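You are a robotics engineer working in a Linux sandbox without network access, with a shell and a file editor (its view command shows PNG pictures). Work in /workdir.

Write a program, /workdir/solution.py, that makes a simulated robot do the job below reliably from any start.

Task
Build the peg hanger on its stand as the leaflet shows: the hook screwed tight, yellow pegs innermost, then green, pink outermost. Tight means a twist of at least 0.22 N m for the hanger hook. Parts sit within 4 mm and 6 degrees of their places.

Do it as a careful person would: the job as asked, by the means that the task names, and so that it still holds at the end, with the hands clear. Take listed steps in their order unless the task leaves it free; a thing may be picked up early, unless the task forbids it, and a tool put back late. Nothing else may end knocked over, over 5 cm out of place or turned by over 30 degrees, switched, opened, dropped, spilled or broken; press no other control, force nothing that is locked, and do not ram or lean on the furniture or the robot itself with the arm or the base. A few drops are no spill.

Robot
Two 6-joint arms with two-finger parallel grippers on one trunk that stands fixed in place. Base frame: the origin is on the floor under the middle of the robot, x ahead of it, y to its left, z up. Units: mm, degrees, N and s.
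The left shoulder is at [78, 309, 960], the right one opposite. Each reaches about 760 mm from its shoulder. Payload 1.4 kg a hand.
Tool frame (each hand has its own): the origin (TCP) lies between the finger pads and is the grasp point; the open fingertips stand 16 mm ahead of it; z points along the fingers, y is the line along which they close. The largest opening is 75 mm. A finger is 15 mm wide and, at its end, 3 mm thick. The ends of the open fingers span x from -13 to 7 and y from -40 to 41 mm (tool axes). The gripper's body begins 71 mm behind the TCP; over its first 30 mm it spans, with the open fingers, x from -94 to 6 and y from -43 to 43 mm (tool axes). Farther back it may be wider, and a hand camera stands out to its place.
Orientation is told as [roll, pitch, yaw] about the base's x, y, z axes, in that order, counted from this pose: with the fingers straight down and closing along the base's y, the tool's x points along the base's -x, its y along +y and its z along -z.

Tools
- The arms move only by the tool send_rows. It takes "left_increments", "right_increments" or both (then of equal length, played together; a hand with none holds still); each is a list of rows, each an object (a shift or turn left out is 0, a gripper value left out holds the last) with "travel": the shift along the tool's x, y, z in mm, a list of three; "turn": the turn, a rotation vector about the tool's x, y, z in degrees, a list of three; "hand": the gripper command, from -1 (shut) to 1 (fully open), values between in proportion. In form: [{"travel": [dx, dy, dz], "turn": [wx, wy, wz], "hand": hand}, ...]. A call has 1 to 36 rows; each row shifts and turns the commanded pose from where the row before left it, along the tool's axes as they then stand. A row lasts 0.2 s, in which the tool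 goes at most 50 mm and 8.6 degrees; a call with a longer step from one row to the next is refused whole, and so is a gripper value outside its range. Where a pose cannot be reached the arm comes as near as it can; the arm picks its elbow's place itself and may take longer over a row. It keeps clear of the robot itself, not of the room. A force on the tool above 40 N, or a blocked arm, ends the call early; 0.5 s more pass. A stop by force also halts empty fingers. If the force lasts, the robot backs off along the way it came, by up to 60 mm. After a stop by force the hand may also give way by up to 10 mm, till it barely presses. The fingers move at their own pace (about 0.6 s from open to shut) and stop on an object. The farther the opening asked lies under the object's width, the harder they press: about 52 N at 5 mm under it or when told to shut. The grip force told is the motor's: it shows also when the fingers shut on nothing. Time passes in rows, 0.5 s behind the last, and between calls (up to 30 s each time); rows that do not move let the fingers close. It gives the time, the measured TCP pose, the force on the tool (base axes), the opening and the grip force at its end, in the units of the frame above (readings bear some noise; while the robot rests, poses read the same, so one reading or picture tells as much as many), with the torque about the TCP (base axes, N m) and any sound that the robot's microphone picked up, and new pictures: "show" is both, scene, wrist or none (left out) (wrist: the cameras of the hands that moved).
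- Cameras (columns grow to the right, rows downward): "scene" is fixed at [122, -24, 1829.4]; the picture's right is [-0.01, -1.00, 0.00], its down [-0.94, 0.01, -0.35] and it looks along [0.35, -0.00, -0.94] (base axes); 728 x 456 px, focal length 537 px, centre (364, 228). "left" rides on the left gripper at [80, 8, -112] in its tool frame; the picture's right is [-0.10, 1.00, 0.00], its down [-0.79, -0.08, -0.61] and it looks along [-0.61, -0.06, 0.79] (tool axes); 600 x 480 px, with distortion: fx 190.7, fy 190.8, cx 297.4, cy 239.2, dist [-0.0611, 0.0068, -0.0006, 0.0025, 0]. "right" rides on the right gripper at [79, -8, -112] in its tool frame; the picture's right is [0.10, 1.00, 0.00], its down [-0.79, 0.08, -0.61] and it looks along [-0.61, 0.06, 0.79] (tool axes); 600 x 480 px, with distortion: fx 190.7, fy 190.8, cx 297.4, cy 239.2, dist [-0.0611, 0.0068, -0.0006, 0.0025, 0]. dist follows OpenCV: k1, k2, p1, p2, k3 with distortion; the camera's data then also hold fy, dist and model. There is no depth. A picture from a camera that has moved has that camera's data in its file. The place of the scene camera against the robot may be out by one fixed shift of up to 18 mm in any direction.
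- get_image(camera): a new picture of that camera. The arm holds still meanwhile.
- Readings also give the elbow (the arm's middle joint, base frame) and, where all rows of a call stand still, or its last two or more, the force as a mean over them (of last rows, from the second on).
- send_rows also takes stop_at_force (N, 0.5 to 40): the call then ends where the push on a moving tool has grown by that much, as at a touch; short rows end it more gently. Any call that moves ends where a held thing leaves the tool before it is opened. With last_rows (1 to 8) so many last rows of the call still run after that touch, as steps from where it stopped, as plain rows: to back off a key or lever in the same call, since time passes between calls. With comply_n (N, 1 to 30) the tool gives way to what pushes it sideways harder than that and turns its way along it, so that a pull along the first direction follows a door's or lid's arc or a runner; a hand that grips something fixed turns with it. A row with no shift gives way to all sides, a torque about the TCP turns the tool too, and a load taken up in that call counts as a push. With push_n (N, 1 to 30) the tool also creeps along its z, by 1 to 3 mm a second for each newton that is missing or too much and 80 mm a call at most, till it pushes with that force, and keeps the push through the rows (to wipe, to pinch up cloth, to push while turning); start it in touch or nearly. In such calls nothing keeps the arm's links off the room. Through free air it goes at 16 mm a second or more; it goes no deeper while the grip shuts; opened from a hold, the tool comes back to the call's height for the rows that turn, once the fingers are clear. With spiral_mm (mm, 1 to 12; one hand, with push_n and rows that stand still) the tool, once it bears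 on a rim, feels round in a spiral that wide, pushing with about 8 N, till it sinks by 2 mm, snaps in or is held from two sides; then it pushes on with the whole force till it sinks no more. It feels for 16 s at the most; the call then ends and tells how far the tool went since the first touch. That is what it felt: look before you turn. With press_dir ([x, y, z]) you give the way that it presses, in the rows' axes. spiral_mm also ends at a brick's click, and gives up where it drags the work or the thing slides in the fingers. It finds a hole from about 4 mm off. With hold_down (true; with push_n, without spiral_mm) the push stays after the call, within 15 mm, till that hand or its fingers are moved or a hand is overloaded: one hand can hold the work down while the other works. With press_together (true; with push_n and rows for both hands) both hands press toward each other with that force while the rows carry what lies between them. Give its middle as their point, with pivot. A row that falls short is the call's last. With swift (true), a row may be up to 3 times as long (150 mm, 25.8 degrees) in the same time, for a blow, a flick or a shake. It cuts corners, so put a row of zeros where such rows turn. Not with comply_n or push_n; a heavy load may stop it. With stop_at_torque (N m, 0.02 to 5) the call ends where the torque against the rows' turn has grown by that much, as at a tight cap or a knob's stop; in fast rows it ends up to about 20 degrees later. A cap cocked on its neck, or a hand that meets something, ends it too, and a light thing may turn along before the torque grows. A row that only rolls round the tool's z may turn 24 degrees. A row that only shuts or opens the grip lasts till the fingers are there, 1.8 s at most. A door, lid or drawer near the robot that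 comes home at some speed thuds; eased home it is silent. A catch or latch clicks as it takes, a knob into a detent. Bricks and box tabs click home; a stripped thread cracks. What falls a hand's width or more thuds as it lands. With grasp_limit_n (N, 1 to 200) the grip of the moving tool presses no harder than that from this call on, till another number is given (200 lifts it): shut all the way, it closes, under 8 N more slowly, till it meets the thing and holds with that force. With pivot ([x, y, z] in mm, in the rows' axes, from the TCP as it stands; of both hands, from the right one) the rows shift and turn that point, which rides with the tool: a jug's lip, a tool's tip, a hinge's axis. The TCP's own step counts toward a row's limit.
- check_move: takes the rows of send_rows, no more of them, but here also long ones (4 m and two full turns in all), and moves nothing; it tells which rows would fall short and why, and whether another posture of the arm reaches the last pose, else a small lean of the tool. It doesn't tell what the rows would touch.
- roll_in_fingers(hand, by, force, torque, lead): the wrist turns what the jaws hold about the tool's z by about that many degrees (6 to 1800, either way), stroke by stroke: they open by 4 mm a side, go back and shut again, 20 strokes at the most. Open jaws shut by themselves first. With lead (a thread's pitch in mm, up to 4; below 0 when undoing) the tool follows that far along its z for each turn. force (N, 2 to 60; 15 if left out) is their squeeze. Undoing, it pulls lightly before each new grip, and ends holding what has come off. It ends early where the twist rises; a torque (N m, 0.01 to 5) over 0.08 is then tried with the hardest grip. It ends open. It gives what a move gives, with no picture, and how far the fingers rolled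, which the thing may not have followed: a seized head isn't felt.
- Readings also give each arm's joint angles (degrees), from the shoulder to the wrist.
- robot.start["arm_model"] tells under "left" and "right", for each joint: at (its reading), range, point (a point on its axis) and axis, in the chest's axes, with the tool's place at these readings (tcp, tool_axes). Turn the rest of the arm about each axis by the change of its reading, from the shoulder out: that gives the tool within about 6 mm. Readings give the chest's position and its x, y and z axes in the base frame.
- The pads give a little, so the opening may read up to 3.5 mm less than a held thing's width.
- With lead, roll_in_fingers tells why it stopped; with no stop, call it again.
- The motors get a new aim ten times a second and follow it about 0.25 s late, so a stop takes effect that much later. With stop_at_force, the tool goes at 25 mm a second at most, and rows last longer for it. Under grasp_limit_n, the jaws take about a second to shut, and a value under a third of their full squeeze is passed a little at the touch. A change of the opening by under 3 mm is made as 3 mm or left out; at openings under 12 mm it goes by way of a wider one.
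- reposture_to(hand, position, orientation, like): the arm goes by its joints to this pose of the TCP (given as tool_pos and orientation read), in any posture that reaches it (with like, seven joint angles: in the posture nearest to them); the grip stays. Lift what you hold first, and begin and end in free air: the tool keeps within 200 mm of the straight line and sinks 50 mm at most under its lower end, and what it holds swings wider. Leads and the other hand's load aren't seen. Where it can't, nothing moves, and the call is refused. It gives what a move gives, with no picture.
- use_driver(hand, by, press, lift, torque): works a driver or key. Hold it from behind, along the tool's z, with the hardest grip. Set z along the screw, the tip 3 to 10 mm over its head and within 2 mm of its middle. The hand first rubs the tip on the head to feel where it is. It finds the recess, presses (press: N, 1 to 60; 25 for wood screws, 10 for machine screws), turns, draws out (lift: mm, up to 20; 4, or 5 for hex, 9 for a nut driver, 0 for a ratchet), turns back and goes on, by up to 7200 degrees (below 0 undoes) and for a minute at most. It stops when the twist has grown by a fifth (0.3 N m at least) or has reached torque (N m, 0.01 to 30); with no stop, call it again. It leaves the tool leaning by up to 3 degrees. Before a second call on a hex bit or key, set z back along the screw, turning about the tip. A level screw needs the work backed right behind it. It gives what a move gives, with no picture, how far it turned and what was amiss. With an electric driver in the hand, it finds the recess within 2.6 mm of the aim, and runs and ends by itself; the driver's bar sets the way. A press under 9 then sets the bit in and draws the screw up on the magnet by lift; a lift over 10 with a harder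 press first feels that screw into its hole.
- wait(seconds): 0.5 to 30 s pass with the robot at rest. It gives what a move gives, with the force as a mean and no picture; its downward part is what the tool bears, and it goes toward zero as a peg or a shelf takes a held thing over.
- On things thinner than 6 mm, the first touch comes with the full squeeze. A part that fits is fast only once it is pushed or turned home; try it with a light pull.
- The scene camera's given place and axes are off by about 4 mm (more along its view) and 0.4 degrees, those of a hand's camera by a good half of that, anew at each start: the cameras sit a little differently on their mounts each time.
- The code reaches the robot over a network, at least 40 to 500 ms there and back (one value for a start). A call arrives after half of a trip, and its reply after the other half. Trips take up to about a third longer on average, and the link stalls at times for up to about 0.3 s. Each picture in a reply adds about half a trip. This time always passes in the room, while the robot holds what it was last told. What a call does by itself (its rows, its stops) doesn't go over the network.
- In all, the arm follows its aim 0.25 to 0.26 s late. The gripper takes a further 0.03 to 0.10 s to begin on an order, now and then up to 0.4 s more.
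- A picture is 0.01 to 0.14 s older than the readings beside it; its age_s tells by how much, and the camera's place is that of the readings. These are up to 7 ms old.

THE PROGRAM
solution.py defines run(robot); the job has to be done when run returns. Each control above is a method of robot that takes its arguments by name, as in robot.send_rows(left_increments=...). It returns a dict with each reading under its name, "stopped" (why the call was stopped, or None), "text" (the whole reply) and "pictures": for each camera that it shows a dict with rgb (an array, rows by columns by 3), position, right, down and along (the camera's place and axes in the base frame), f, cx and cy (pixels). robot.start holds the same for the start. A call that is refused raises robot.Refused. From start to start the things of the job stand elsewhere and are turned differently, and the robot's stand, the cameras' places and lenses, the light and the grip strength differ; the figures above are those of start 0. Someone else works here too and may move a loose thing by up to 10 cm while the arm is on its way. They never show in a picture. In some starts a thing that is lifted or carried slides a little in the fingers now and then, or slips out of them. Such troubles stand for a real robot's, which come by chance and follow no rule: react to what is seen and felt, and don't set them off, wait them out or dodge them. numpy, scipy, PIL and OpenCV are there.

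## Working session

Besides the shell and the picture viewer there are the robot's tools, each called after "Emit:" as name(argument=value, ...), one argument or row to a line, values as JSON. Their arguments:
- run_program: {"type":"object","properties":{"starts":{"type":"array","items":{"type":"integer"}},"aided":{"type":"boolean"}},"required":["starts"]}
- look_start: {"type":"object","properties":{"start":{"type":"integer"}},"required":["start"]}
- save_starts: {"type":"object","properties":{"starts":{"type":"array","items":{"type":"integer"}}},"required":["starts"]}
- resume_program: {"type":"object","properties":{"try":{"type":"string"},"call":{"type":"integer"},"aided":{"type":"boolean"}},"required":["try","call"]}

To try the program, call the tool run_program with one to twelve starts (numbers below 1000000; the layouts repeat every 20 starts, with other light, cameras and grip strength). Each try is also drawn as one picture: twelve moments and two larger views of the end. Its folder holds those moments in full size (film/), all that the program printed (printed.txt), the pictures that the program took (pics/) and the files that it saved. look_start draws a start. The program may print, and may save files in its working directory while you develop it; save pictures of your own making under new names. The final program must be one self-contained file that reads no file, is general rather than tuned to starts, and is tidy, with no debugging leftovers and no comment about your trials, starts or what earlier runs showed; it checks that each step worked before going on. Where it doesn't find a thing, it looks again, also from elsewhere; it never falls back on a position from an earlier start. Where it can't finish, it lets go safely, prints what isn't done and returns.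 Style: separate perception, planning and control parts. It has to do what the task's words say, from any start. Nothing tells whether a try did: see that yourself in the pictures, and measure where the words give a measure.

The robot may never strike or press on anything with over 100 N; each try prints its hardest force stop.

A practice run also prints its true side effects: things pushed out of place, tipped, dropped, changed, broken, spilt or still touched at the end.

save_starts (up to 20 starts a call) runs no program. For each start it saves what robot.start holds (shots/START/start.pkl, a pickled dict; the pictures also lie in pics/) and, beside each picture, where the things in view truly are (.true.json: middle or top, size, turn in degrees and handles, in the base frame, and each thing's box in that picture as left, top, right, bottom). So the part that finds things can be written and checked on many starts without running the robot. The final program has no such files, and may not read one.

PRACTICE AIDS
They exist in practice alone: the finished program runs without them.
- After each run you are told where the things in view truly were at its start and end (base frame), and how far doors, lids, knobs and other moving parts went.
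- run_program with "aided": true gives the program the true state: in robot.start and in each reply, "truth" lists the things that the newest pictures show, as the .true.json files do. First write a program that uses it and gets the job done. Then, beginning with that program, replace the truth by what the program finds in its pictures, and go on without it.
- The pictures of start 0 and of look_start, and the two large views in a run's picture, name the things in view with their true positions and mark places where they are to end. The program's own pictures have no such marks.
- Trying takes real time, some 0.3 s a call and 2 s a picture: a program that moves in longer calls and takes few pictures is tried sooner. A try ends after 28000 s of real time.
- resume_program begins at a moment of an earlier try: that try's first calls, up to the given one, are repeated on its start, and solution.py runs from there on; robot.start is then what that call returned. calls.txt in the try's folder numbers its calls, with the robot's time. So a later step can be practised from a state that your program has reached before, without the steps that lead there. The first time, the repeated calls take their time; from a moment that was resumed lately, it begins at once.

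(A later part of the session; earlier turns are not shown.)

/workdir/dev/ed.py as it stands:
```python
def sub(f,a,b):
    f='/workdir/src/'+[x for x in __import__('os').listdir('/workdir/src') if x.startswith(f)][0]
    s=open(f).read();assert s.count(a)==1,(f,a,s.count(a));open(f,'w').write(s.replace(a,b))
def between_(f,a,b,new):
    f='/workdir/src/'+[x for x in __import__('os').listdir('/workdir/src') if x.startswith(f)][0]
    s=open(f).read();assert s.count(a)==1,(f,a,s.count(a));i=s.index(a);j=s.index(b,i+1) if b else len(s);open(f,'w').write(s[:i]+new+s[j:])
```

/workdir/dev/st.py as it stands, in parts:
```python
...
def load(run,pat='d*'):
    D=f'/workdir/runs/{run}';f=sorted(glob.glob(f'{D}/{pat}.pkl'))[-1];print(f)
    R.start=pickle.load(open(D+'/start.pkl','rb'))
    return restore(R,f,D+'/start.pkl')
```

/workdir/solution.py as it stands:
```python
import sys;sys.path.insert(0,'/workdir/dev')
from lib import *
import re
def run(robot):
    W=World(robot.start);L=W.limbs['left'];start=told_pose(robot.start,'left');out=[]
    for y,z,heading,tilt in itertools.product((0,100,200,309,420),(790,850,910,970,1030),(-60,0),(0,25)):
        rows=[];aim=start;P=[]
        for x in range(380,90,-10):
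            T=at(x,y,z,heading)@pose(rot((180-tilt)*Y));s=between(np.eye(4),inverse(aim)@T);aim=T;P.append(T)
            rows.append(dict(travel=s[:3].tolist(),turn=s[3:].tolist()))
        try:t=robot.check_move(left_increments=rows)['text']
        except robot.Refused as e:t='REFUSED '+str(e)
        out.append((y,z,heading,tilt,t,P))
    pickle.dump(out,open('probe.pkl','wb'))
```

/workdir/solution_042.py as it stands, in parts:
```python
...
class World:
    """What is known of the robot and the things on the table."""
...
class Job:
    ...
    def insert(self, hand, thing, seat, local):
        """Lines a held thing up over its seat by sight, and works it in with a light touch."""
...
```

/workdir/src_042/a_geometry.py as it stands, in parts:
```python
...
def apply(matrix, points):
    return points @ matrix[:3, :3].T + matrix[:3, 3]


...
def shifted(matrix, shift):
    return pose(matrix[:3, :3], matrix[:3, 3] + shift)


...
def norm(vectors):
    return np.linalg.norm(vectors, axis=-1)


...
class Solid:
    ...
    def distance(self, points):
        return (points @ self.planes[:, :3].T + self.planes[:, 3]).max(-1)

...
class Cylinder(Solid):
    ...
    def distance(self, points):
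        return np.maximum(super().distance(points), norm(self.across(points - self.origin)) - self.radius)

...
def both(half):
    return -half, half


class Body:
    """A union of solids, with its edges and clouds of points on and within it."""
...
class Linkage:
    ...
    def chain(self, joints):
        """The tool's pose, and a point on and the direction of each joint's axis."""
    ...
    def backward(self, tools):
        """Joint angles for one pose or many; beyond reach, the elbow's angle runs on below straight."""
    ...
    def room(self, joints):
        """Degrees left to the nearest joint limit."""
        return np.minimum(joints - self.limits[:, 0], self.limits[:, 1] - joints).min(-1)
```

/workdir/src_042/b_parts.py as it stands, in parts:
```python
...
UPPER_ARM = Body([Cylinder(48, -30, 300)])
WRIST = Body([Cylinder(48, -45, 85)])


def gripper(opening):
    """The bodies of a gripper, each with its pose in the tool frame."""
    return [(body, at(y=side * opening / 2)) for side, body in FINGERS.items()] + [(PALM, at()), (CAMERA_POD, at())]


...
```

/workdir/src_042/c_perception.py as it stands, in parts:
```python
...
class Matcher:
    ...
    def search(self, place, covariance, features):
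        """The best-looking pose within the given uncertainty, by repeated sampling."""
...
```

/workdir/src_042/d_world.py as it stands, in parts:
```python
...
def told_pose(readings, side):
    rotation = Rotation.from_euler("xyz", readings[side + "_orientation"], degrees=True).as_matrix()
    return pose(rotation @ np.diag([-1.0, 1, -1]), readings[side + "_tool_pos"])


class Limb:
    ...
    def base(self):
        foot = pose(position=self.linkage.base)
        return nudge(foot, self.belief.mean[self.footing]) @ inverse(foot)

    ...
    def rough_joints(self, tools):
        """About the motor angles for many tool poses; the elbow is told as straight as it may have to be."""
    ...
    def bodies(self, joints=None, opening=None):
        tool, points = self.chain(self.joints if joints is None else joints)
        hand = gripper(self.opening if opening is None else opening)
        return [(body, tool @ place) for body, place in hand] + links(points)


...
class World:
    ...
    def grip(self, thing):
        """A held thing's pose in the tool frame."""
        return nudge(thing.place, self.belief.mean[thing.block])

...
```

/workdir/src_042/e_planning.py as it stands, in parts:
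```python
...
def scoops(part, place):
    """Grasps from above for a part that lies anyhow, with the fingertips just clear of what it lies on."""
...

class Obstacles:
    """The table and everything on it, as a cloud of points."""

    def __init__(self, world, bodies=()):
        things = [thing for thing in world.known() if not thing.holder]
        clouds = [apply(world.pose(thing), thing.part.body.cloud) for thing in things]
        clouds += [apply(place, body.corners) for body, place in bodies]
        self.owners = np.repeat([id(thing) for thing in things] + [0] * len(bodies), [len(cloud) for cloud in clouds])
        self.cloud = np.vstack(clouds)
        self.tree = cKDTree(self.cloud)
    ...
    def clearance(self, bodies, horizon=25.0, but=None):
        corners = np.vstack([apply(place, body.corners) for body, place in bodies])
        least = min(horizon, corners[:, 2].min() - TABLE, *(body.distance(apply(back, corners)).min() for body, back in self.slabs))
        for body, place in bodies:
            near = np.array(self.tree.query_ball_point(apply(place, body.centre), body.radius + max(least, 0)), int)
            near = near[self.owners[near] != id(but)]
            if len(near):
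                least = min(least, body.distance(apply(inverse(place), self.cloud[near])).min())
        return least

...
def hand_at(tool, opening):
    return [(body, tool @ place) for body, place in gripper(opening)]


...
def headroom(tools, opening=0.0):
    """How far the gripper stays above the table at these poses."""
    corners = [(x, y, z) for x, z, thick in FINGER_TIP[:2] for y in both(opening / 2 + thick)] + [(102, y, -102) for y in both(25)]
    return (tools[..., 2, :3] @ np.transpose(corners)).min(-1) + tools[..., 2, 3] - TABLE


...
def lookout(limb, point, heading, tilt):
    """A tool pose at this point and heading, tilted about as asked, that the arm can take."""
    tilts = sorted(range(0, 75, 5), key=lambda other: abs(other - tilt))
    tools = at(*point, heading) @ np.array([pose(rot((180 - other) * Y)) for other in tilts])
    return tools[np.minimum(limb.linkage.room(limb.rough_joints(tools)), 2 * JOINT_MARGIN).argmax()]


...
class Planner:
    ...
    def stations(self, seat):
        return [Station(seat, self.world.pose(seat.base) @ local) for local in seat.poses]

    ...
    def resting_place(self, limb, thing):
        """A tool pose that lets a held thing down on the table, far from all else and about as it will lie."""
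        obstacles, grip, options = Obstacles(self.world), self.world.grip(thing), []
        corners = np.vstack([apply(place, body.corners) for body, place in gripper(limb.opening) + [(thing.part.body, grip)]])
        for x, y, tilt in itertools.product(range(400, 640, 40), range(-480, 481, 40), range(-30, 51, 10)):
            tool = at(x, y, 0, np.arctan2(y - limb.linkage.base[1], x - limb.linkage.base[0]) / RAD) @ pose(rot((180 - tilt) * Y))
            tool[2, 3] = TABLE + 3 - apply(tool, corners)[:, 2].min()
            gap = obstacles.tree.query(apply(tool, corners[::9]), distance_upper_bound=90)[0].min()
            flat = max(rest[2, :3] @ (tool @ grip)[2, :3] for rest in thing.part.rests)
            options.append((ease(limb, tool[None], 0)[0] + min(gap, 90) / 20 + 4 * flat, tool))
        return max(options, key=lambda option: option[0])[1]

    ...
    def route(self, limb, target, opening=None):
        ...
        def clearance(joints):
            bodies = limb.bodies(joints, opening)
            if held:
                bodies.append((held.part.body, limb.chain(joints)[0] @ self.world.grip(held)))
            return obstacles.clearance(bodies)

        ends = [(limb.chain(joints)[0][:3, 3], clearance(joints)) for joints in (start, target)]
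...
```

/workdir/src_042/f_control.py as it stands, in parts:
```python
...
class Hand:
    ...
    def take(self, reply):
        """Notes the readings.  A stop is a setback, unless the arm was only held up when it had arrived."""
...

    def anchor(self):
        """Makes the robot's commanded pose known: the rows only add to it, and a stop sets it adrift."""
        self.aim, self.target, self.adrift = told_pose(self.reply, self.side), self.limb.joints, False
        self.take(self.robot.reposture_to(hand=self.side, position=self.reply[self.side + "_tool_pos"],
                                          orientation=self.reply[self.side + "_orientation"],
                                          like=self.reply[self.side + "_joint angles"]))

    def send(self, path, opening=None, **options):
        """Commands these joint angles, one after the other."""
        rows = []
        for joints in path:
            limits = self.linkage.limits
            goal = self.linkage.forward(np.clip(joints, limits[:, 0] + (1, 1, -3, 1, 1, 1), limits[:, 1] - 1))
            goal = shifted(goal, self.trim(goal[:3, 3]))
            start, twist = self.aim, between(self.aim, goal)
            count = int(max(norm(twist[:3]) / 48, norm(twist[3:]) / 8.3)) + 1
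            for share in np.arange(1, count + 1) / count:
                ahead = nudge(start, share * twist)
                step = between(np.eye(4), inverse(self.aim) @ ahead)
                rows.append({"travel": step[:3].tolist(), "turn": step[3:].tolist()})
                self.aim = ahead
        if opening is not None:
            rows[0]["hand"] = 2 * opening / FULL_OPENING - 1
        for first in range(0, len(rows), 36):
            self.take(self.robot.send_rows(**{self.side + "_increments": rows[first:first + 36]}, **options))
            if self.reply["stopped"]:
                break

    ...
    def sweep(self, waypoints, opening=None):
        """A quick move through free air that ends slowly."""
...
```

Emit:
run_program(
  starts=[145],
  aided=true,
)

```text
start 145: the program ran to its end; ended at 10 s after 100 calls; force stops 0; side effects: none; picture: runs/044_start145/film.png
truly, at the start (base frame, mm): hanger hub middle [651.0, 237.0, 765.0], turned -115.0 degrees; hanger arm middle [398.0, 186.0, 761.0], turned -54.0 degrees; hanger arm middle [438.0, 216.0, 761.0], turned -54.0 degrees; hanger arm middle [479.0, 245.0, 761.0], turned -54.0 degrees; hanger arm middle [519.0, 275.0, 761.0], turned -54.0 degrees; hanging peg middle [510.0, -369.0, 797.0], turned -90.0 degrees; hanging peg middle [460.0, -231.0, 797.0], turned -90.0 degrees; hanging peg middle [460.0, -369.0, 797.0], turned -90.0 degrees; hanging peg middle [560.0, -369.0, 797.0], turned -90.0 degrees; hanging peg middle [460.0, -323.0, 797.0], turned -90.0 degrees; hanging peg middle [510.0, -277.0, 797.0], turned -90.0 degrees; hanging peg middle [560.0, -231.0, 797.0], turned -90.0 degrees; hanging peg middle [510.0, -231.0, 797.0], turned -90.0 degrees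; hanging peg middle [560.0, -277.0, 797.0], turned -90.0 degrees; hanging peg middle [560.0, -323.0, 797.0], turned -90.0 degrees; hanging peg middle [460.0, -277.0, 797.0], turned -90.0 degrees
truly, at the end (base frame, mm): hanger hub middle [651.0, 237.0, 765.0], turned -115.0 degrees; hanger arm middle [398.0, 186.0, 761.0], turned -54.0 degrees; hanger arm middle [438.0, 216.0, 761.0], turned -54.0 degrees; hanger arm middle [479.0, 245.0, 761.0], turned -54.0 degrees; hanger arm middle [519.0, 275.0, 761.0], turned -54.0 degrees; hanging peg middle [510.0, -369.0, 797.0], turned -90.0 degrees; hanging peg middle [460.0, -231.0, 797.0], turned -90.0 degrees; hanging peg middle [460.0, -369.0, 797.0], turned -90.0 degrees; hanging peg middle [560.0, -369.0, 797.0], turned -90.0 degrees; hanging peg middle [460.0, -323.0, 797.0], turned -90.0 degrees; hanging peg middle [510.0, -277.0, 797.0], turned -90.0 degrees; hanging peg middle [560.0, -231.0, 797.0], turned -90.0 degrees; hanging peg middle [510.0, -231.0, 797.0], turned -90.0 degrees; hanging peg middle [560.0, -277.0, 797.0], turned -90.0 degrees; hanging peg middle [560.0, -323.0, 797.0], turned -90.0 degrees; hanging peg middle [460.0, -277.0, 797.0], turned -90.0 degrees
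```

```bash
cd /workdir; cp solution_042.py solution.py; python3 - <<'E'
import sys,re;sys.path.insert(0,'/workdir/dev')
from lib import *
O=pickle.load(open('runs/044_start145/probe.pkl','rb'))
print(O[37][4][:900]);print(O[61][4][:600])
W=World(pickle.load(open('runs/043_start145/start.pkl','rb')));print(W.limbs['left'].linkage.limits.T,W.limbs['left'].linkage.points)
E
```

```text
every row is in reach
left hand would fall short: row 16, 17, 18, 19, 20, 21, 22, 23, 24, 25, 26, 27, 28, 29 (row 16: the arm would meet the robot's body; short by 5.0 mm and 0.0 degrees; no clear posture reaches the last pose from here)
[[-148.  -88.   28.  -88.    2. -118.]
 [ 173.  118.  175.   88.  178.  118.]] [[  59.9   300.08  919.1 ]
 [  79.95  300.08  960.  ]
 [  79.95  300.08 1224.02]
 [ 324.93  300.08 1284.01]
 [ 398.92  300.08 1284.01]
 [ 434.26  300.08 1284.01]]
```

```bash
cd /workdir; python3 - <<'E'
import sys,re;sys.path.insert(0,'/workdir/dev')
from lib import *
O=pickle.load(open('runs/044_start145/probe.pkl','rb'))
W=World(pickle.load(open('runs/043_start145/start.pkl','rb')));K=W.limbs['left'].linkage
for y,z,h,t,text,P in O:
    m=re.search(r'\(row (\d+): ([^;]*);',text)
    if m and 'body' in m[2]:
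        T=P[int(m[1])-1];q=K.backward(T);pts=K.chain(q)[1]
        pod=apply(T,CAMERA_POD.corners);palm=apply(T,PALM.corners)
        print(y,z,h,t,'x',T[0,3],'room %.0f'%K.room(q),q.round(),'pod x %.0f z %.0f..%.0f'%(pod[:,0].min(),pod[:,2].min(),pod[:,2].max()),'palm %.0f'%palm[:,0].min(),'r pod %.0f palm %.0f'%(norm(pod[:,:2]-K.base[:2]).min(),norm(palm[:,:2]-K.base[:2]).min()))
print(collections.Counter((re.search(r'\(row (\d+): ([^;]*);',o[4]) or [0,0,'ok'])[2][:30] for o in O))
print([o[:4] for o in O if 'every' in o[4]])
E
```

```text
0 790 -60 0 x 210.0 room 47 [ 63.  35. 103.  41.  90.   3.] pod x 141 z 896..926 palm 170 r pod 233 palm 330
0 790 -60 25 x 230.0 room 45 [ 60.  20. 130.   5.  90.   0.] pod x 137 z 843..916 palm 169 r pod 196 palm 270
0 790 0 0 x 160.0 room 52 [ 64.  27. 117.  36.  90.  64.] pod x 58 z 896..926 palm 154 r pod 279 palm 274
0 790 0 25 x 300.0 room 62 [ 55.  30. 113.  22. 110.  52.] pod x 150 z 843..916 palm 225 r pod 293 palm 321
0 850 -60 0 x 200.0 room 36 [ 64.  28. 100.  52.  90.   4.] pod x 131 z 956..986 palm 160 r pod 228 palm 324
0 850 -60 25 x 200.0 room 47 [ 65.   8. 128.  19.  92.   5.] pod x 107 z 903..976 palm 139 r pod 180 palm 256
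0 850 0 0 x 160.0 room 40 [ 64.  20. 112.  48.  90.  64.] pod x 58 z 956..986 palm 154 r pod 279 palm 274
0 850 0 25 x 170.0 room 44 [ 75.  14. 120.  40. 114.  74.] pod x 20 z 903..976 palm 95 r pod 279 palm 264
0 910 0 25 x 120.0 room 30 [ 84.   8. 112.  58. 115.  84.] pod x -30 z 963..1036 palm 45 r pod 284 palm 257
0 970 0 25 x 120.0 room 17 [ 84.   6. 100.  71. 115.  84.] pod x -30 z 1023..1096 palm 45 r pod 284 palm 257
0 1030 0 25 x 120.0 room 3 [ 84.   7.  85.  85. 115.  84.] pod x -30 z 1083..1156 palm 45 r pod 284 palm 257
100 790 -60 0 x 210.0 room 48 [ 54.  21. 127.  32.  90.  -6.] pod x 141 z 896..926 palm 170 r pod 147 palm 243
100 790 -60 25 x 230.0 room 25 [ 48.   5. 150.   1.  85. -11.] pod x 137 z 843..916 palm 169 r pod 112 palm 188
100 790 0 0 x 160.0 room 36 [ 54.  13. 139.  28.  90.  54.] pod x 58 z 896..926 palm 154 r pod 179 palm 183
100 790 0 25 x 300.0 room 41 [ 44.  16. 134.  11. 107.  41.] pod x 150 z 843..916 palm 225 r pod 201 palm 248
100 850 -60 0 x 200.0 room 42 [ 56.  11. 123.  46.  90.  -4.] pod x 131 z 956..986 palm 160 r pod 141 palm 238
100 850 -60 25 x 200.0 room 28 [ 54. -11. 147.  20.  88.  -5.] pod x 107 z 903..976 palm 139 r pod 93 palm 169
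100 850 0 0 x 160.0 room 42 [ 54.   3. 133.  44.  90.  54.] pod x 58 z 956..986 palm 154 r pod 179 palm 183
100 850 0 25 x 170.0 room 33 [ 68.  -7. 142.  36. 113.  66.] pod x 20 z 903..976 palm 95 r pod 179 palm 169
200 790 -60 0 x 210.0 room 30 [ 39.   8. 145.  27.  90. -21.] pod x 141 z 896..926 palm 170 r pod 84 palm 160
200 790 -60 25 x 230.0 room 13 [ 25.  -8. 162.   5.  76. -32.] pod x 137 z 843..916 palm 169 r pod 79 palm 129
200 790 0 0 x 160.0 room 20 [ 35.  -1. 155.  26.  90.  35.] pod x 58 z 896..926 palm 154 r pod 79 palm 110
200 790 0 25 x 300.0 room 26 [ 26.   5. 149.   3. 100.  23.] pod x 150 z 843..916 palm 225 r pod 120 palm 188
200 850 -60 0 x 200.0 room 35 [ 40.  -5. 140.  44.  90. -20.] pod x 131 z 956..986 palm 160 r pod 74 palm 153
200 850 -60 25 x 200.0 room 17 [ 31. -31. 158.  31.  78. -27.] pod x 107 z 903..976 palm 139 r pod 51 palm 101
200 850 0 0 x 160.0 room 27 [ 35. -14. 148.  46.  90.  35.] pod x 58 z 956..986 palm 154 r pod 79 palm 110
200 850 0 25 x 170.0 room 17 [ 51. -34. 158.  40. 109.  49.] pod x 20 z 903..976 palm 95 r pod 79 palm 84
200 910 -60 0 x 150.0 room 25 [ 51. -19. 137.  63.  90.  -9.] pod x 81 z 1016..1046 palm 110 r pod 31 palm 127
200 910 -60 25 x 180.0 room 28 [ 35. -41. 147.  51.  80. -23.] pod x 87 z 963..1036 palm 119 r pod 33 palm 84
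200 910 0 0 x 110.0 room 21 [ 47. -30. 142.  67.  90.  47.] pod x 8 z 1016..1046 palm 104 r pod 83 palm 72
200 910 0 25 x 140.0 room 25 [ 64. -42. 147.  63. 112.  61.] pod x -10 z 963..1036 palm 65 r pod 85 palm 65
200 970 -60 25 x 140.0 room 20 [ 49. -48. 136.  68.  85. -10.] pod x 47 z 1023..1096 palm 79 r pod 3 palm 53
200 970 0 0 x 100.0 room 6 [ 50. -32. 130.  82.  90.  50.] pod x -2 z 1076..1106 palm 94 r pod 86 palm 66
309 790 -60 0 x 210.0 room 20 [ 10.  -2. 155.  26.  90. -50.] pod x 141 z 896..926 palm 170 r pod 114 palm 110
309 790 -60 25 x 230.0 room 14 [-13.  -8. 161.  20.  66. -71.] pod x 137 z 843..916 palm 169 r pod 135 palm 113
309 790 0 0 x 200.0 room 22 [ -3.   1. 153.  26.  90.  -3.] pod x 98 z 896..926 palm 194 r pod 40 palm 138
309 790 0 25 x 300.0 room 20 [ -2.   0. 155.  -0.  89.  -2.] pod x 150 z 843..916 palm 225 r pod 91 palm 165
309 850 -60 0 x 200.0 room 25 [ 10. -17. 150.  47.  90. -50.] pod x 131 z 956..986 palm 160 r pod 105 palm 100
309 850 -60 25 x 200.0 room 19 [-16. -30. 156.  47.  66. -74.] pod x 107 z 903..976 palm 139 r pod 116 palm 84
309 850 0 0 x 220.0 room 33 [ -3.  -7. 142.  45.  90.  -3.] pod x 118 z 956..986 palm 214 r pod 59 palm 158
309 850 0 25 x 250.0 room 19 [ -3. -27. 156.  26.  89.  -3.] pod x 100 z 903..976 palm 175 r pod 42 palm 115
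309 910 -60 0 x 180.0 room 22 [ 12. -28. 141.  66.  90. -48.] pod x 111 z 1016..1046 palm 140 r pod 90 palm 80
309 910 -60 25 x 190.0 room 22 [-17. -37. 145.  66.  66. -76.] pod x 97 z 963..1036 palm 129 r pod 107 palm 75
309 910 0 0 x 200.0 room 26 [ -3. -18. 136.  62.  90.  -3.] pod x 98 z 1016..1046 palm 194 r pod 40 palm 138
309 910 0 25 x 260.0 room 32 [ -3. -29. 143.  41.  89.  -3.] pod x 110 z 963..1036 palm 185 r pod 52 palm 125
309 970 -60 0 x 160.0 room 5 [ 13. -33. 130.  83.  90. -47.] pod x 91 z 1076..1106 palm 120 r pod 77 palm 60
309 970 -60 25 x 160.0 room 2 [-23. -42. 133.  86.  65. -82.] pod x 67 z 1023..1096 palm 99 r pod 79 palm 48
309 970 0 0 x 120.0 room 2 [ -5. -38. 132.  86.  90.  -5.] pod x 18 z 1076..1106 palm 114 r pod 18 palm 64
309 970 0 25 x 200.0 room 23 [ -5. -45. 135.  65.  88.  -4.] pod x 50 z 1023..1096 palm 125 r pod 12 palm 65
420 790 -60 0 x 210.0 room 23 [-25.   2. 152.  26.  90. -85.] pod x 141 z 896..926 palm 170 r pod 178 palm 151
420 790 -60 25 x 230.0 room 13 [ -43.    7.  145.   34.   66. -105.] pod x 137 z 843..916 palm 169 r pod 201 palm 166
420 790 0 0 x 160.0 room 22 [-40.   1. 153.  26.  90. -40.] pod x 58 z 896..926 palm 154 r pod 99 palm 122
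420 790 0 25 x 300.0 room 28 [-30.   7. 147.   4.  78. -27.] pod x 150 z 843..916 palm 225 r pod 134 palm 198
420 850 -60 0 x 200.0 room 29 [-27. -12. 146.  46.  90. -87.] pod x 131 z 956..986 palm 160 r pod 170 palm 144
420 850 -60 25 x 200.0 room 7 [ -49.   -7.  142.   54.   67. -111.] pod x 107 z 903..976 palm 139 r pod 181 palm 139
420 850 0 0 x 160.0 room 30 [-40. -11. 145.  45.  90. -40.] pod x 58 z 956..986 palm 154 r pod 99 palm 122
420 850 0 25 x 170.0 room 19 [-56. -28. 156.  38.  69. -54.] pod x 20 z 903..976 palm 95 r pod 99 palm 99
420 910 -60 0 x 140.0 room 19 [-39. -32. 143.  68.  90. -99.] pod x 71 z 1016..1046 palm 100 r pod 125 palm 91
420 910 0 0 x 100.0 room 22 [-55. -28. 141.  66.  90. -55.] pod x -2 z 1016..1046 palm 94 r pod 105 palm 84
420 910 0 25 x 120.0 room 23 [-76. -36. 145.  65.  66. -75.] pod x -30 z 963..1036 palm 45 r pod 110 palm 78
Counter({"the arm would meet the robot's": 60, 'ok': 21, 'joint 4 at its end (1 is at th': 17, 'joint 6 at its end (1 is at th': 1, 'joint 4, 6 at its end (1 is at': 1})
[(0, 910, -60, 0), (0, 910, -60, 25), (0, 910, 0, 0), (0, 970, -60, 25), (0, 1030, -60, 25), (100, 910, -60, 0), (100, 910, -60, 25), (100, 910, 0, 0), (100, 910, 0, 25), (100, 970, -60, 0), (100, 970, -60, 25), (100, 970, 0, 0), (100, 970, 0, 25), (100, 1030, -60, 25), (100, 1030, 0, 25), (200, 970, -60, 0), (200, 970, 0, 25), (200, 1030, -60, 25), (420, 970, -60, 0), (420, 970, 0, 0), (420, 970, 0, 25)]
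```

```bash
cd /workdir; cat > /tmp/e.py <<'E'
import sys;sys.path.insert(0,'/workdir/dev')
from ed import *
sub('b_','''WRIST = Body([Cylinder(48, -45, 85)])
''','''WRIST = Body([Cylinder(48, -45, 85)])
TRUNK = Body([box((-100, 150), both(460), (835, 897)), *(Cylinder(60, 890, 1030, at(60, y)) for y in both(305))])
''')
sub('e_','''            bodies = limb.bodies(joints, opening)
            if held:
                bodies.append((held.part.body, limb.chain(joints)[0] @ self.world.grip(held)))
            return obstacles.clearance(bodies)
''','''            bodies = limb.bodies(joints, opening)
            load = [(held.part.body, limb.chain(joints)[0] @ self.world.grip(held))] if held else []
            return min(obstacles.clearance(bodies + load), TRUNK.distance(corners_of(bodies[:4] + load)).min())
''')
sub('e_','''        corners = np.vstack([apply(place, body.corners) for body, place in bodies])
        least =''','''        corners = corners_of(bodies)
        least =''')
sub('e_','''        corners = np.vstack([apply(place, body.corners) for body, place in gripper(limb.opening) + [(thing.part.body, grip)]])
''','''        corners = corners_of(gripper(limb.opening) + [(thing.part.body, grip)])
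''')
sub('e_','''class Obstacles:
''','''def corners_of(bodies):
    return np.vstack([apply(place, body.corners) for body, place in bodies])


class Obstacles:
''')
between_('f_','    def anchor(self):','    def send(','''    def anchor(self):
        """Makes the robot's commanded pose known: the rows only add to it, and a stop sets it adrift.

        Close to its own body the robot may refuse this; it is then done before the next sweep.
        """
        self.aim, self.target, self.adrift = told_pose(self.reply, self.side), self.limb.joints, False
        try:
            self.take(self.robot.reposture_to(hand=self.side, position=self.reply[self.side + "_tool_pos"],
                                              orientation=self.reply[self.side + "_orientation"],
                                              like=self.reply[self.side + "_joint angles"]))
        except self.robot.Refused:
            self.adrift = True

''')
E
python3 /tmp/e.py; cat dev/st.py; python3 - <<'E'
import sys,re;sys.path.insert(0,'/workdir/dev')
from lib import *
O=pickle.load(open('runs/044_start145/probe.pkl','rb'))
W=World(pickle.load(open('runs/043_start145/start.pkl','rb')));L=W.limbs['left'];K=L.linkage
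bad=[];good=[]
for y,z,h,t,text,P in O:
    m=re.search(r'\(row (\d+): ([^;]*);',text)
    if m and 'body' in m[2]:bad.append(TRUNK.distance(corners_of(hand_at(P[int(m[1])-1],75))).min())
print(np.sort(bad).round())
for side,l in W.limbs.items():
    print(side,[TRUNK.distance(corners_of(l.bodies(q)[:4])).min().round() for q in (l.joints,PARKED)])
    s=1 if side=='left' else -1
    print([TRUNK.distance(corners_of(hand_at(lookout(l,np.array((x,s*y,z)),s*hd,t),75))).min().round() for x,y,z,hd,t in FIRST_LOOKOUTS+MORE_LOOKOUTS])
E
```

```text
"""usage: st.py run [dump glob]  -> J restored"""
import sys,os,glob;sys.path.insert(0,'/workdir/dev')
os.chdir('/tmp')
import hooks
from hooks import *
class R:
    Refused=Exception
def load(run,pat='d*'):
    D=f'/workdir/runs/{run}';f=sorted(glob.glob(f'{D}/{pat}.pkl'))[-1];print(f)
    R.start=pickle.load(open(D+'/start.pkl','rb'))
    return restore(R,f,D+'/start.pkl')
[-30. -18. -16. -14. -14. -13. -13. -13. -13. -11.  -7.  -7.  -7.  -7.  -4.  -4.  -4.  -3.  -3.  -3.  -3.  -2.  -1.  -1.  -1.  -1.  -1.  -1.  -1.  -1.   0.   0.   0.   0.   0.   0.   0.   2.   3.
   3.   3.   3.   3.   4.   4.   4.   4.   4.   6.   6.   6.   6.   6.   6.   6.   6.   6.  10.  56. 116.]
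left [np.float64(104.0), np.float64(85.0)]
[np.float64(91.0), np.float64(183.0), np.float64(85.0), np.float64(243.0), np.float64(229.0), np.float64(172.0), np.float64(129.0)]
right [np.float64(85.0), np.float64(85.0)]
[np.float64(91.0), np.float64(183.0), np.float64(85.0), np.float64(243.0), np.float64(229.0), np.float64(172.0), np.float64(129.0)]
```

```bash
cd /workdir; cat > dev/n13.py <<'E'
import sys;sys.path.insert(0,'/workdir/dev')
from st import *
J=load('043_start142','d0047*');W=J.world;P=J.planner
print([ (r[2,:3].round(2),r[2,3].round(1)) for r in ARM.rests])
for r in ARM.rests[1:3]:
  for s,seat in enumerate(J.sockets):
    G=list(scoops(ARM,shifted(r,(450,100,TABLE))));goal=P.stations(seat)[0].pose
    T=np.array([goal@g.tool for g in G])
    for side,L in W.limbs.items():
        q=L.rough_joints(T);room=np.minimum(L.linkage.room(q),L.linkage.room(L.rough_joints(np.array([shifted(t,38*Z) for t in T]))))
        k=room.argmax();print(r[2,1].round(),s,goal[:2,3].round(),side,len(G),(room>3.5).sum(),room[k].round(),q[k].round(),T[k,:3,2].round(2),T[k,:3,0].round(2),headroom(T[k],20).round())
E
python3 dev/n13.py
```

```text
Traceback (most recent call last):
  File "/workdir/dev/n13.py", line 3, in <module>
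    J=load('043_start142','d0047*');W=J.world;P=J.planner
  File "/workdir/dev/st.py", line 9, in load
    D=f'/workdir/runs/{run}';f=sorted(glob.glob(f'{D}/{pat}.pkl'))[-1];print(f)
                               ~~~~~~~~~~~~~~~~~~~~~~~~~~~~~~~~~~~^^^^
IndexError: list index out of range
```

```bash
cd /workdir; sed -i "s/'d0047\*'/'d*arms_into_the_hub_1'/" dev/n13.py; python3 dev/n13.py
```

```text
/workdir/runs/043_start142/d0060_put_the_arms_into_the_hub_1.pkl
[(array([-0.14,  0.  ,  0.99]), np.float64(19.8)), (array([-0., -1.,  0.]), np.float64(14.9)), (array([0., 1., 0.]), np.float64(14.9)), (array([-0.  , -0.91,  0.42]), np.float64(17.5)), (array([0.  , 0.91, 0.42]), np.float64(17.5)), (array([-0.,  0., -1.]), np.float64(0.0))]
-1.0 0 [593. -62.] left 54 17 29.0 [ 49.  74.  73. -59. 135. -87.] [ 1.   -0.06 -0.  ] [ 0.06  1.   -0.01] 93.0
-1.0 0 [593. -62.] right 54 46 26.0 [  4.  70.  83. -62.  36.  90.] [ 0.55  0.84 -0.01] [-0.84  0.55 -0.  ] 95.0
-1.0 1 [594.  62.] left 54 0 -105.0 [  45.   98.  -77. -116.  139.  -89.] [ 0.06  1.   -0.01] [ 1.   -0.06 -0.  ] 94.0
-1.0 1 [594.  62.] right 54 7 23.0 [ 22.  80.  60. -49.  25. -90.] [ 0.06  1.   -0.01] [ 1.   -0.06 -0.  ] 93.0
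-1.0 2 [469.  63.] left 54 2 12.0 [ 11.  68.  90. -74.  14.  95.] [ 0.05 -1.    0.01] [-1.   -0.05  0.  ] 93.0
-1.0 2 [469.  63.] right 54 0 -111.0 [  51.   99.  -83. -105.  129.  -89.] [ 0.05 -1.    0.01] [ 1.    0.05 -0.  ] 92.0
-1.0 3 [468. -62.] left 54 17 20.0 [ 66.  67.  90. -68. 158. -86.] [ 1.    0.05 -0.  ] [-0.05  1.   -0.01] 94.0
-1.0 3 [468. -62.] right 54 7 16.0 [ 51.  66.  94. -69. 162. -88.] [ 0.93 -0.36 -0.  ] [-0.36 -0.93  0.01] 95.0
1.0 0 [593. -62.] left 54 7 24.0 [ 23.  79.  61. -55.  26. -86.] [ 0.05 -1.    0.01] [ 1.    0.05 -0.  ] 92.0
1.0 0 [593. -62.] right 54 0 -108.0 [  44.   99.  -80. -108.  137.  -89.] [ 0.05 -1.    0.01] [ 1.    0.05 -0.  ] 92.0
1.0 1 [594.  62.] left 54 34 23.0 [  7.  72.  79. -65.  28.  94.] [ 0.35 -0.94  0.01] [-0.94 -0.35  0.01] 92.0
1.0 1 [594.  62.] right 54 17 29.0 [ 49.  73.  76. -58. 148. -89.] [ 0.99 -0.16 -0.  ] [-0.16 -0.99  0.01] 94.0
1.0 2 [469.  63.] left 54 4 15.0 [ 52.  65.  95. -70. 163. -85.] [ 0.94  0.35 -0.01] [-0.35  0.94 -0.01] 93.0
1.0 2 [469.  63.] right 54 26 22.0 [ 64.  68.  89. -65. 156. -88.] [ 1.   -0.06 -0.  ] [-0.06 -1.    0.01] 94.0
1.0 3 [468. -62.] left 54 0 -108.0 [  53.   98.  -80. -113.  131.  -89.] [ 0.06  1.   -0.01] [ 1.   -0.06 -0.  ] 95.0
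1.0 3 [468. -62.] right 54 4 11.0 [ 10.  67.  91. -65.  13.  89.] [ 0.06  1.   -0.01] [-1.    0.06  0.  ] 95.0
```

```bash
cd /workdir; grep -nE "SETBACK|FIND|FOUND|PLAN|DUMP" runs/033_start118/log.txt | cut -c1-150 | sed -n 1,34p; cat runs/040_start118/solution.py; cat runs/039_start118/solution.py
```

```text
1:[0] DUMP d0000_find_the_parts_1 call 0 real 0 cpu 1
53:[70] DUMP d0023_put_the_hub_on_the_stand_1 call 23 real 76 cpu 13
54:[70] PLAN white hub left -1.63 52 [622.71 254.07 740.11] [533.15   0.66 825.42] True [ 0.34 -0.36 -0.87]
80:[115] DUMP d0045_put_the_arms_into_the_hub_1 call 45 real 128 cpu 15
81:[115] PLAN blue arm left -5.13 29.80 [391.45 286.33 776.43] [440.    80.   759.77] False [ 0.15  0.15 -0.98]
99:[164] DUMP d0063_put_the_arms_into_the_hub_2 call 63 real 169 cpu 18
100:[164] PLAN blue arm left -1.67 19.70 [440.51  80.58 760.6 ] [595.95 -63.27 862.9 ] True [ 0.48 -0.52 -0.7 ]
129:[224] DUMP d0090_put_the_arms_into_the_hub_3 call 90 real 237 cpu 22
130:[224] PLAN blue arm left -2.16 29.80 [533.96 240.17 776.  ] [474.19  61.67 865.2 ] True [ 0.33 -0.35 -0.88]
160:[278] DUMP d0115_put_the_arms_into_the_hub_4 call 115 real 279 cpu 26
161:[278] PLAN blue arm left -5.09 29.80 [439.09 270.88 776.48] [360.    40.   759.77] False [ 0.    0.04 -1.  ]
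178:[322] DUMP d0132_put_the_arms_into_the_hub_5 call 132 real 307 cpu 29
179:[322] PLAN blue arm right -1.36 19.70 [360.56  37.64 761.49] [597.4   62.5  861.51] True [ 0.45  0.44 -0.77]
205:[382] DUMP d0156_put_the_arms_into_the_hub_6 call 156 real 347 cpu 34
206:[382] PLAN blue arm left -4.56 29.80 [486.08 254.94 776.35] [400.     0.   759.77] False [ 0.1  -0.1  -0.99]
225:[439] DUMP d0176_put_the_arms_into_the_hub_7 call 176 real 379 cpu 37
226:[439] PLAN blue arm right -1.24 19.70 [399.32  -0.83 761.71] [472.22 -61.04 863.33] True [ 0.3   0.28 -0.91]
234:[463] SETBACK the blue arm has moved
235:[463] DUMP d0183_put_the_arms_into_the_hub_8 call 183 real 392 cpu 40
236:[469] PLAN blue arm right -1.54 19.70 [399.11  -1.38 761.25] [471.95 -61.57 863.46] True [ 0.3   0.28 -0.91]
240:[471] FOUND blue arm [471.96 -61.6  862.97] [0.02 0.   1.  ] -135.51 seat
241:[471] SETBACK the blue arm is not where it was
242:[471] DUMP d0187_check_the_arms_1 call 187 real 396 cpu 40
259:[508] SETBACK the blue arm is no longer in its place
260:[508] DUMP d0199_put_the_arms_into_the_hub_9 call 199 real 417 cpu 45
261:[508] FIND ['blue arm']
264:[518] FOUND blue arm [393.24 -14.2  757.61] [ 0.   -0.92  0.38] 139.48 
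278:[564] SETBACK no way to bring the blue arm to its place
279:[564] DUMP d0214_put_the_arms_into_the_hub_10 call 214 real 463 cpu 55
287:[593] FOUND blue arm [398.4   -7.4  753.08] [ 0.02  0.91 -0.41] 140.52 
295:[619] SETBACK no way to bring the blue arm to its place
296:[619] DUMP d0228_put_the_arms_into_the_hub_11 call 228 real 506 cpu 66
304:[647] FOUND blue arm [392.91 -14.86 757.76] [ 0.01 -0.9   0.43] 139.86 
312:[673] SETBACK no way to bring the blue arm to its place
import sys;sys.path.insert(0,'/workdir/dev')
import hooks
from hooks import *
def run(robot):
    D='/workdir/runs/033_start118/'
    J=restore(robot,D+'d0176_put_the_arms_into_the_hub_7.pkl',D+'start.pkl');W=J.world
    seat=J.next_seat(J.sockets,J.arms);carry=J.plan([a for a in J.arms if not a.seat],seat,());hand=J.hands['right'];thing,grasp=carry.thing,carry.grasp
    planned=W.pose(thing)@grasp.tool
    J.go(hand,J.standoff(planned,thing),grasp.opening)
    print(J.look_at_seat(hand,None,thing)[thing]);goal=shifted(W.pose(thing)@grasp.tool,5*Z);A=W.pose(thing)
    print(carry.grasp.tool[:3,3],carry.grasp.tool[:3,2],A[:3,3],[t for t in robot.get_image(camera='scene')['truth'] if 'arm' in t['name']])
    path=hand.line(goal,8,0);hand.target=path[-1];path=hand.trembling(path,10)
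    for k in range(0,10,2):
        hand.send(path[k:k+2]);r=robot.get_image(camera='right');L=inverse(A)@hand.tool();C=inverse(A)@hand.limb.chain(path[min(k+1,len(path)-1)])[0]
        print(k,L[:3,3],C[:3,3],[t for t in r['truth'] if 'arm' in t['name']][2:3])
import sys;sys.path.insert(0,'/workdir/dev')
import hooks
from hooks import *
def run(robot):
    D='/workdir/runs/033_start118/'
    J=restore(robot,D+'d0176_put_the_arms_into_the_hub_7.pkl',D+'start.pkl');W=J.world
    seat=J.next_seat(J.sockets,J.arms);carry=J.plan([a for a in J.arms if not a.seat],seat,());hand=J.hands['right'];thing,grasp=carry.thing,carry.grasp
    planned=W.pose(thing)@grasp.tool
    J.go(hand,J.standoff(planned,thing),grasp.opening)
    print(J.look_at_seat(hand,None,thing)[thing]);goal=shifted(W.pose(thing)@grasp.tool,5*Z);A=W.pose(thing)
    path=hand.line(goal,8,0);hand.target=path[-1];path=hand.trembling(path,10)
    for k in range(0,len(path),2):
        hand.send(path[k:k+2]);r=robot.get_image(camera='right');L=inverse(A)@hand.tool();C=inverse(A)@hand.limb.chain(path[min(k+1,len(path)-1)])[0]
        print(k,L[:3,3],C[:3,3],[t for t in r['truth'] if 'arm' in t['name'] and t['middle'][2]<800] if 'truth' in r else '')
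```

```bash
cd /workdir; ls; diff -r src src_042 | head -150; wc -l src/*.py solution.py; cmp solution.py solution_042.py && echo same
```

```text
bak
dev
log.txt
pics
runs
shots
solution.py
solution_042.py
src
src_025
src_026
src_027
src_028
src_029
src_030
src_031
src_032
src_033
src_041
src_042
src_bak1
start0
v
diff -r src/b_parts.py src_042/b_parts.py
124d123
< TRUNK = Body([box((-100, 150), both(460), (835, 897)), *(Cylinder(60, 890, 1030, at(60, y)) for y in both(305))])
diff -r src/e_planning.py src_042/e_planning.py
88,91d87
< def corners_of(bodies):
<     return np.vstack([apply(place, body.corners) for body, place in bodies])
< 
< 
105c101
<         corners = corners_of(bodies)
---
>         corners = np.vstack([apply(place, body.corners) for body, place in bodies])
229c225
<         corners = corners_of(gripper(limb.opening) + [(thing.part.body, grip)])
---
>         corners = np.vstack([apply(place, body.corners) for body, place in gripper(limb.opening) + [(thing.part.body, grip)]])
315,316c311,313
<             load = [(held.part.body, limb.chain(joints)[0] @ self.world.grip(held))] if held else []
<             return min(obstacles.clearance(bodies + load), TRUNK.distance(corners_of(bodies[:4] + load)).min())
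---
>             if held:
>                 bodies.append((held.part.body, limb.chain(joints)[0] @ self.world.grip(held)))
>             return obstacles.clearance(bodies)
diff -r src/f_control.py src_042/f_control.py
50,53c50
<         """Makes the robot's commanded pose known: the rows only add to it, and a stop sets it adrift.
< 
<         Close to its own body the robot may refuse this; it is then done before the next sweep.
<         """
---
>         """Makes the robot's commanded pose known: the rows only add to it, and a stop sets it adrift."""
55,60c52,54
<         try:
<             self.take(self.robot.reposture_to(hand=self.side, position=self.reply[self.side + "_tool_pos"],
<                                               orientation=self.reply[self.side + "_orientation"],
<                                               like=self.reply[self.side + "_joint angles"]))
<         except self.robot.Refused:
<             self.adrift = True
---
>         self.take(self.robot.reposture_to(hand=self.side, position=self.reply[self.side + "_tool_pos"],
>                                           orientation=self.reply[self.side + "_orientation"],
>                                           like=self.reply[self.side + "_joint angles"]))
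   317 src/a_geometry.py
   134 src/b_parts.py
   392 src/c_perception.py
   422 src/d_world.py
   397 src/e_planning.py
   186 src/f_control.py
   623 src/g_job.py
  2421 solution.py
  4892 total
same
```

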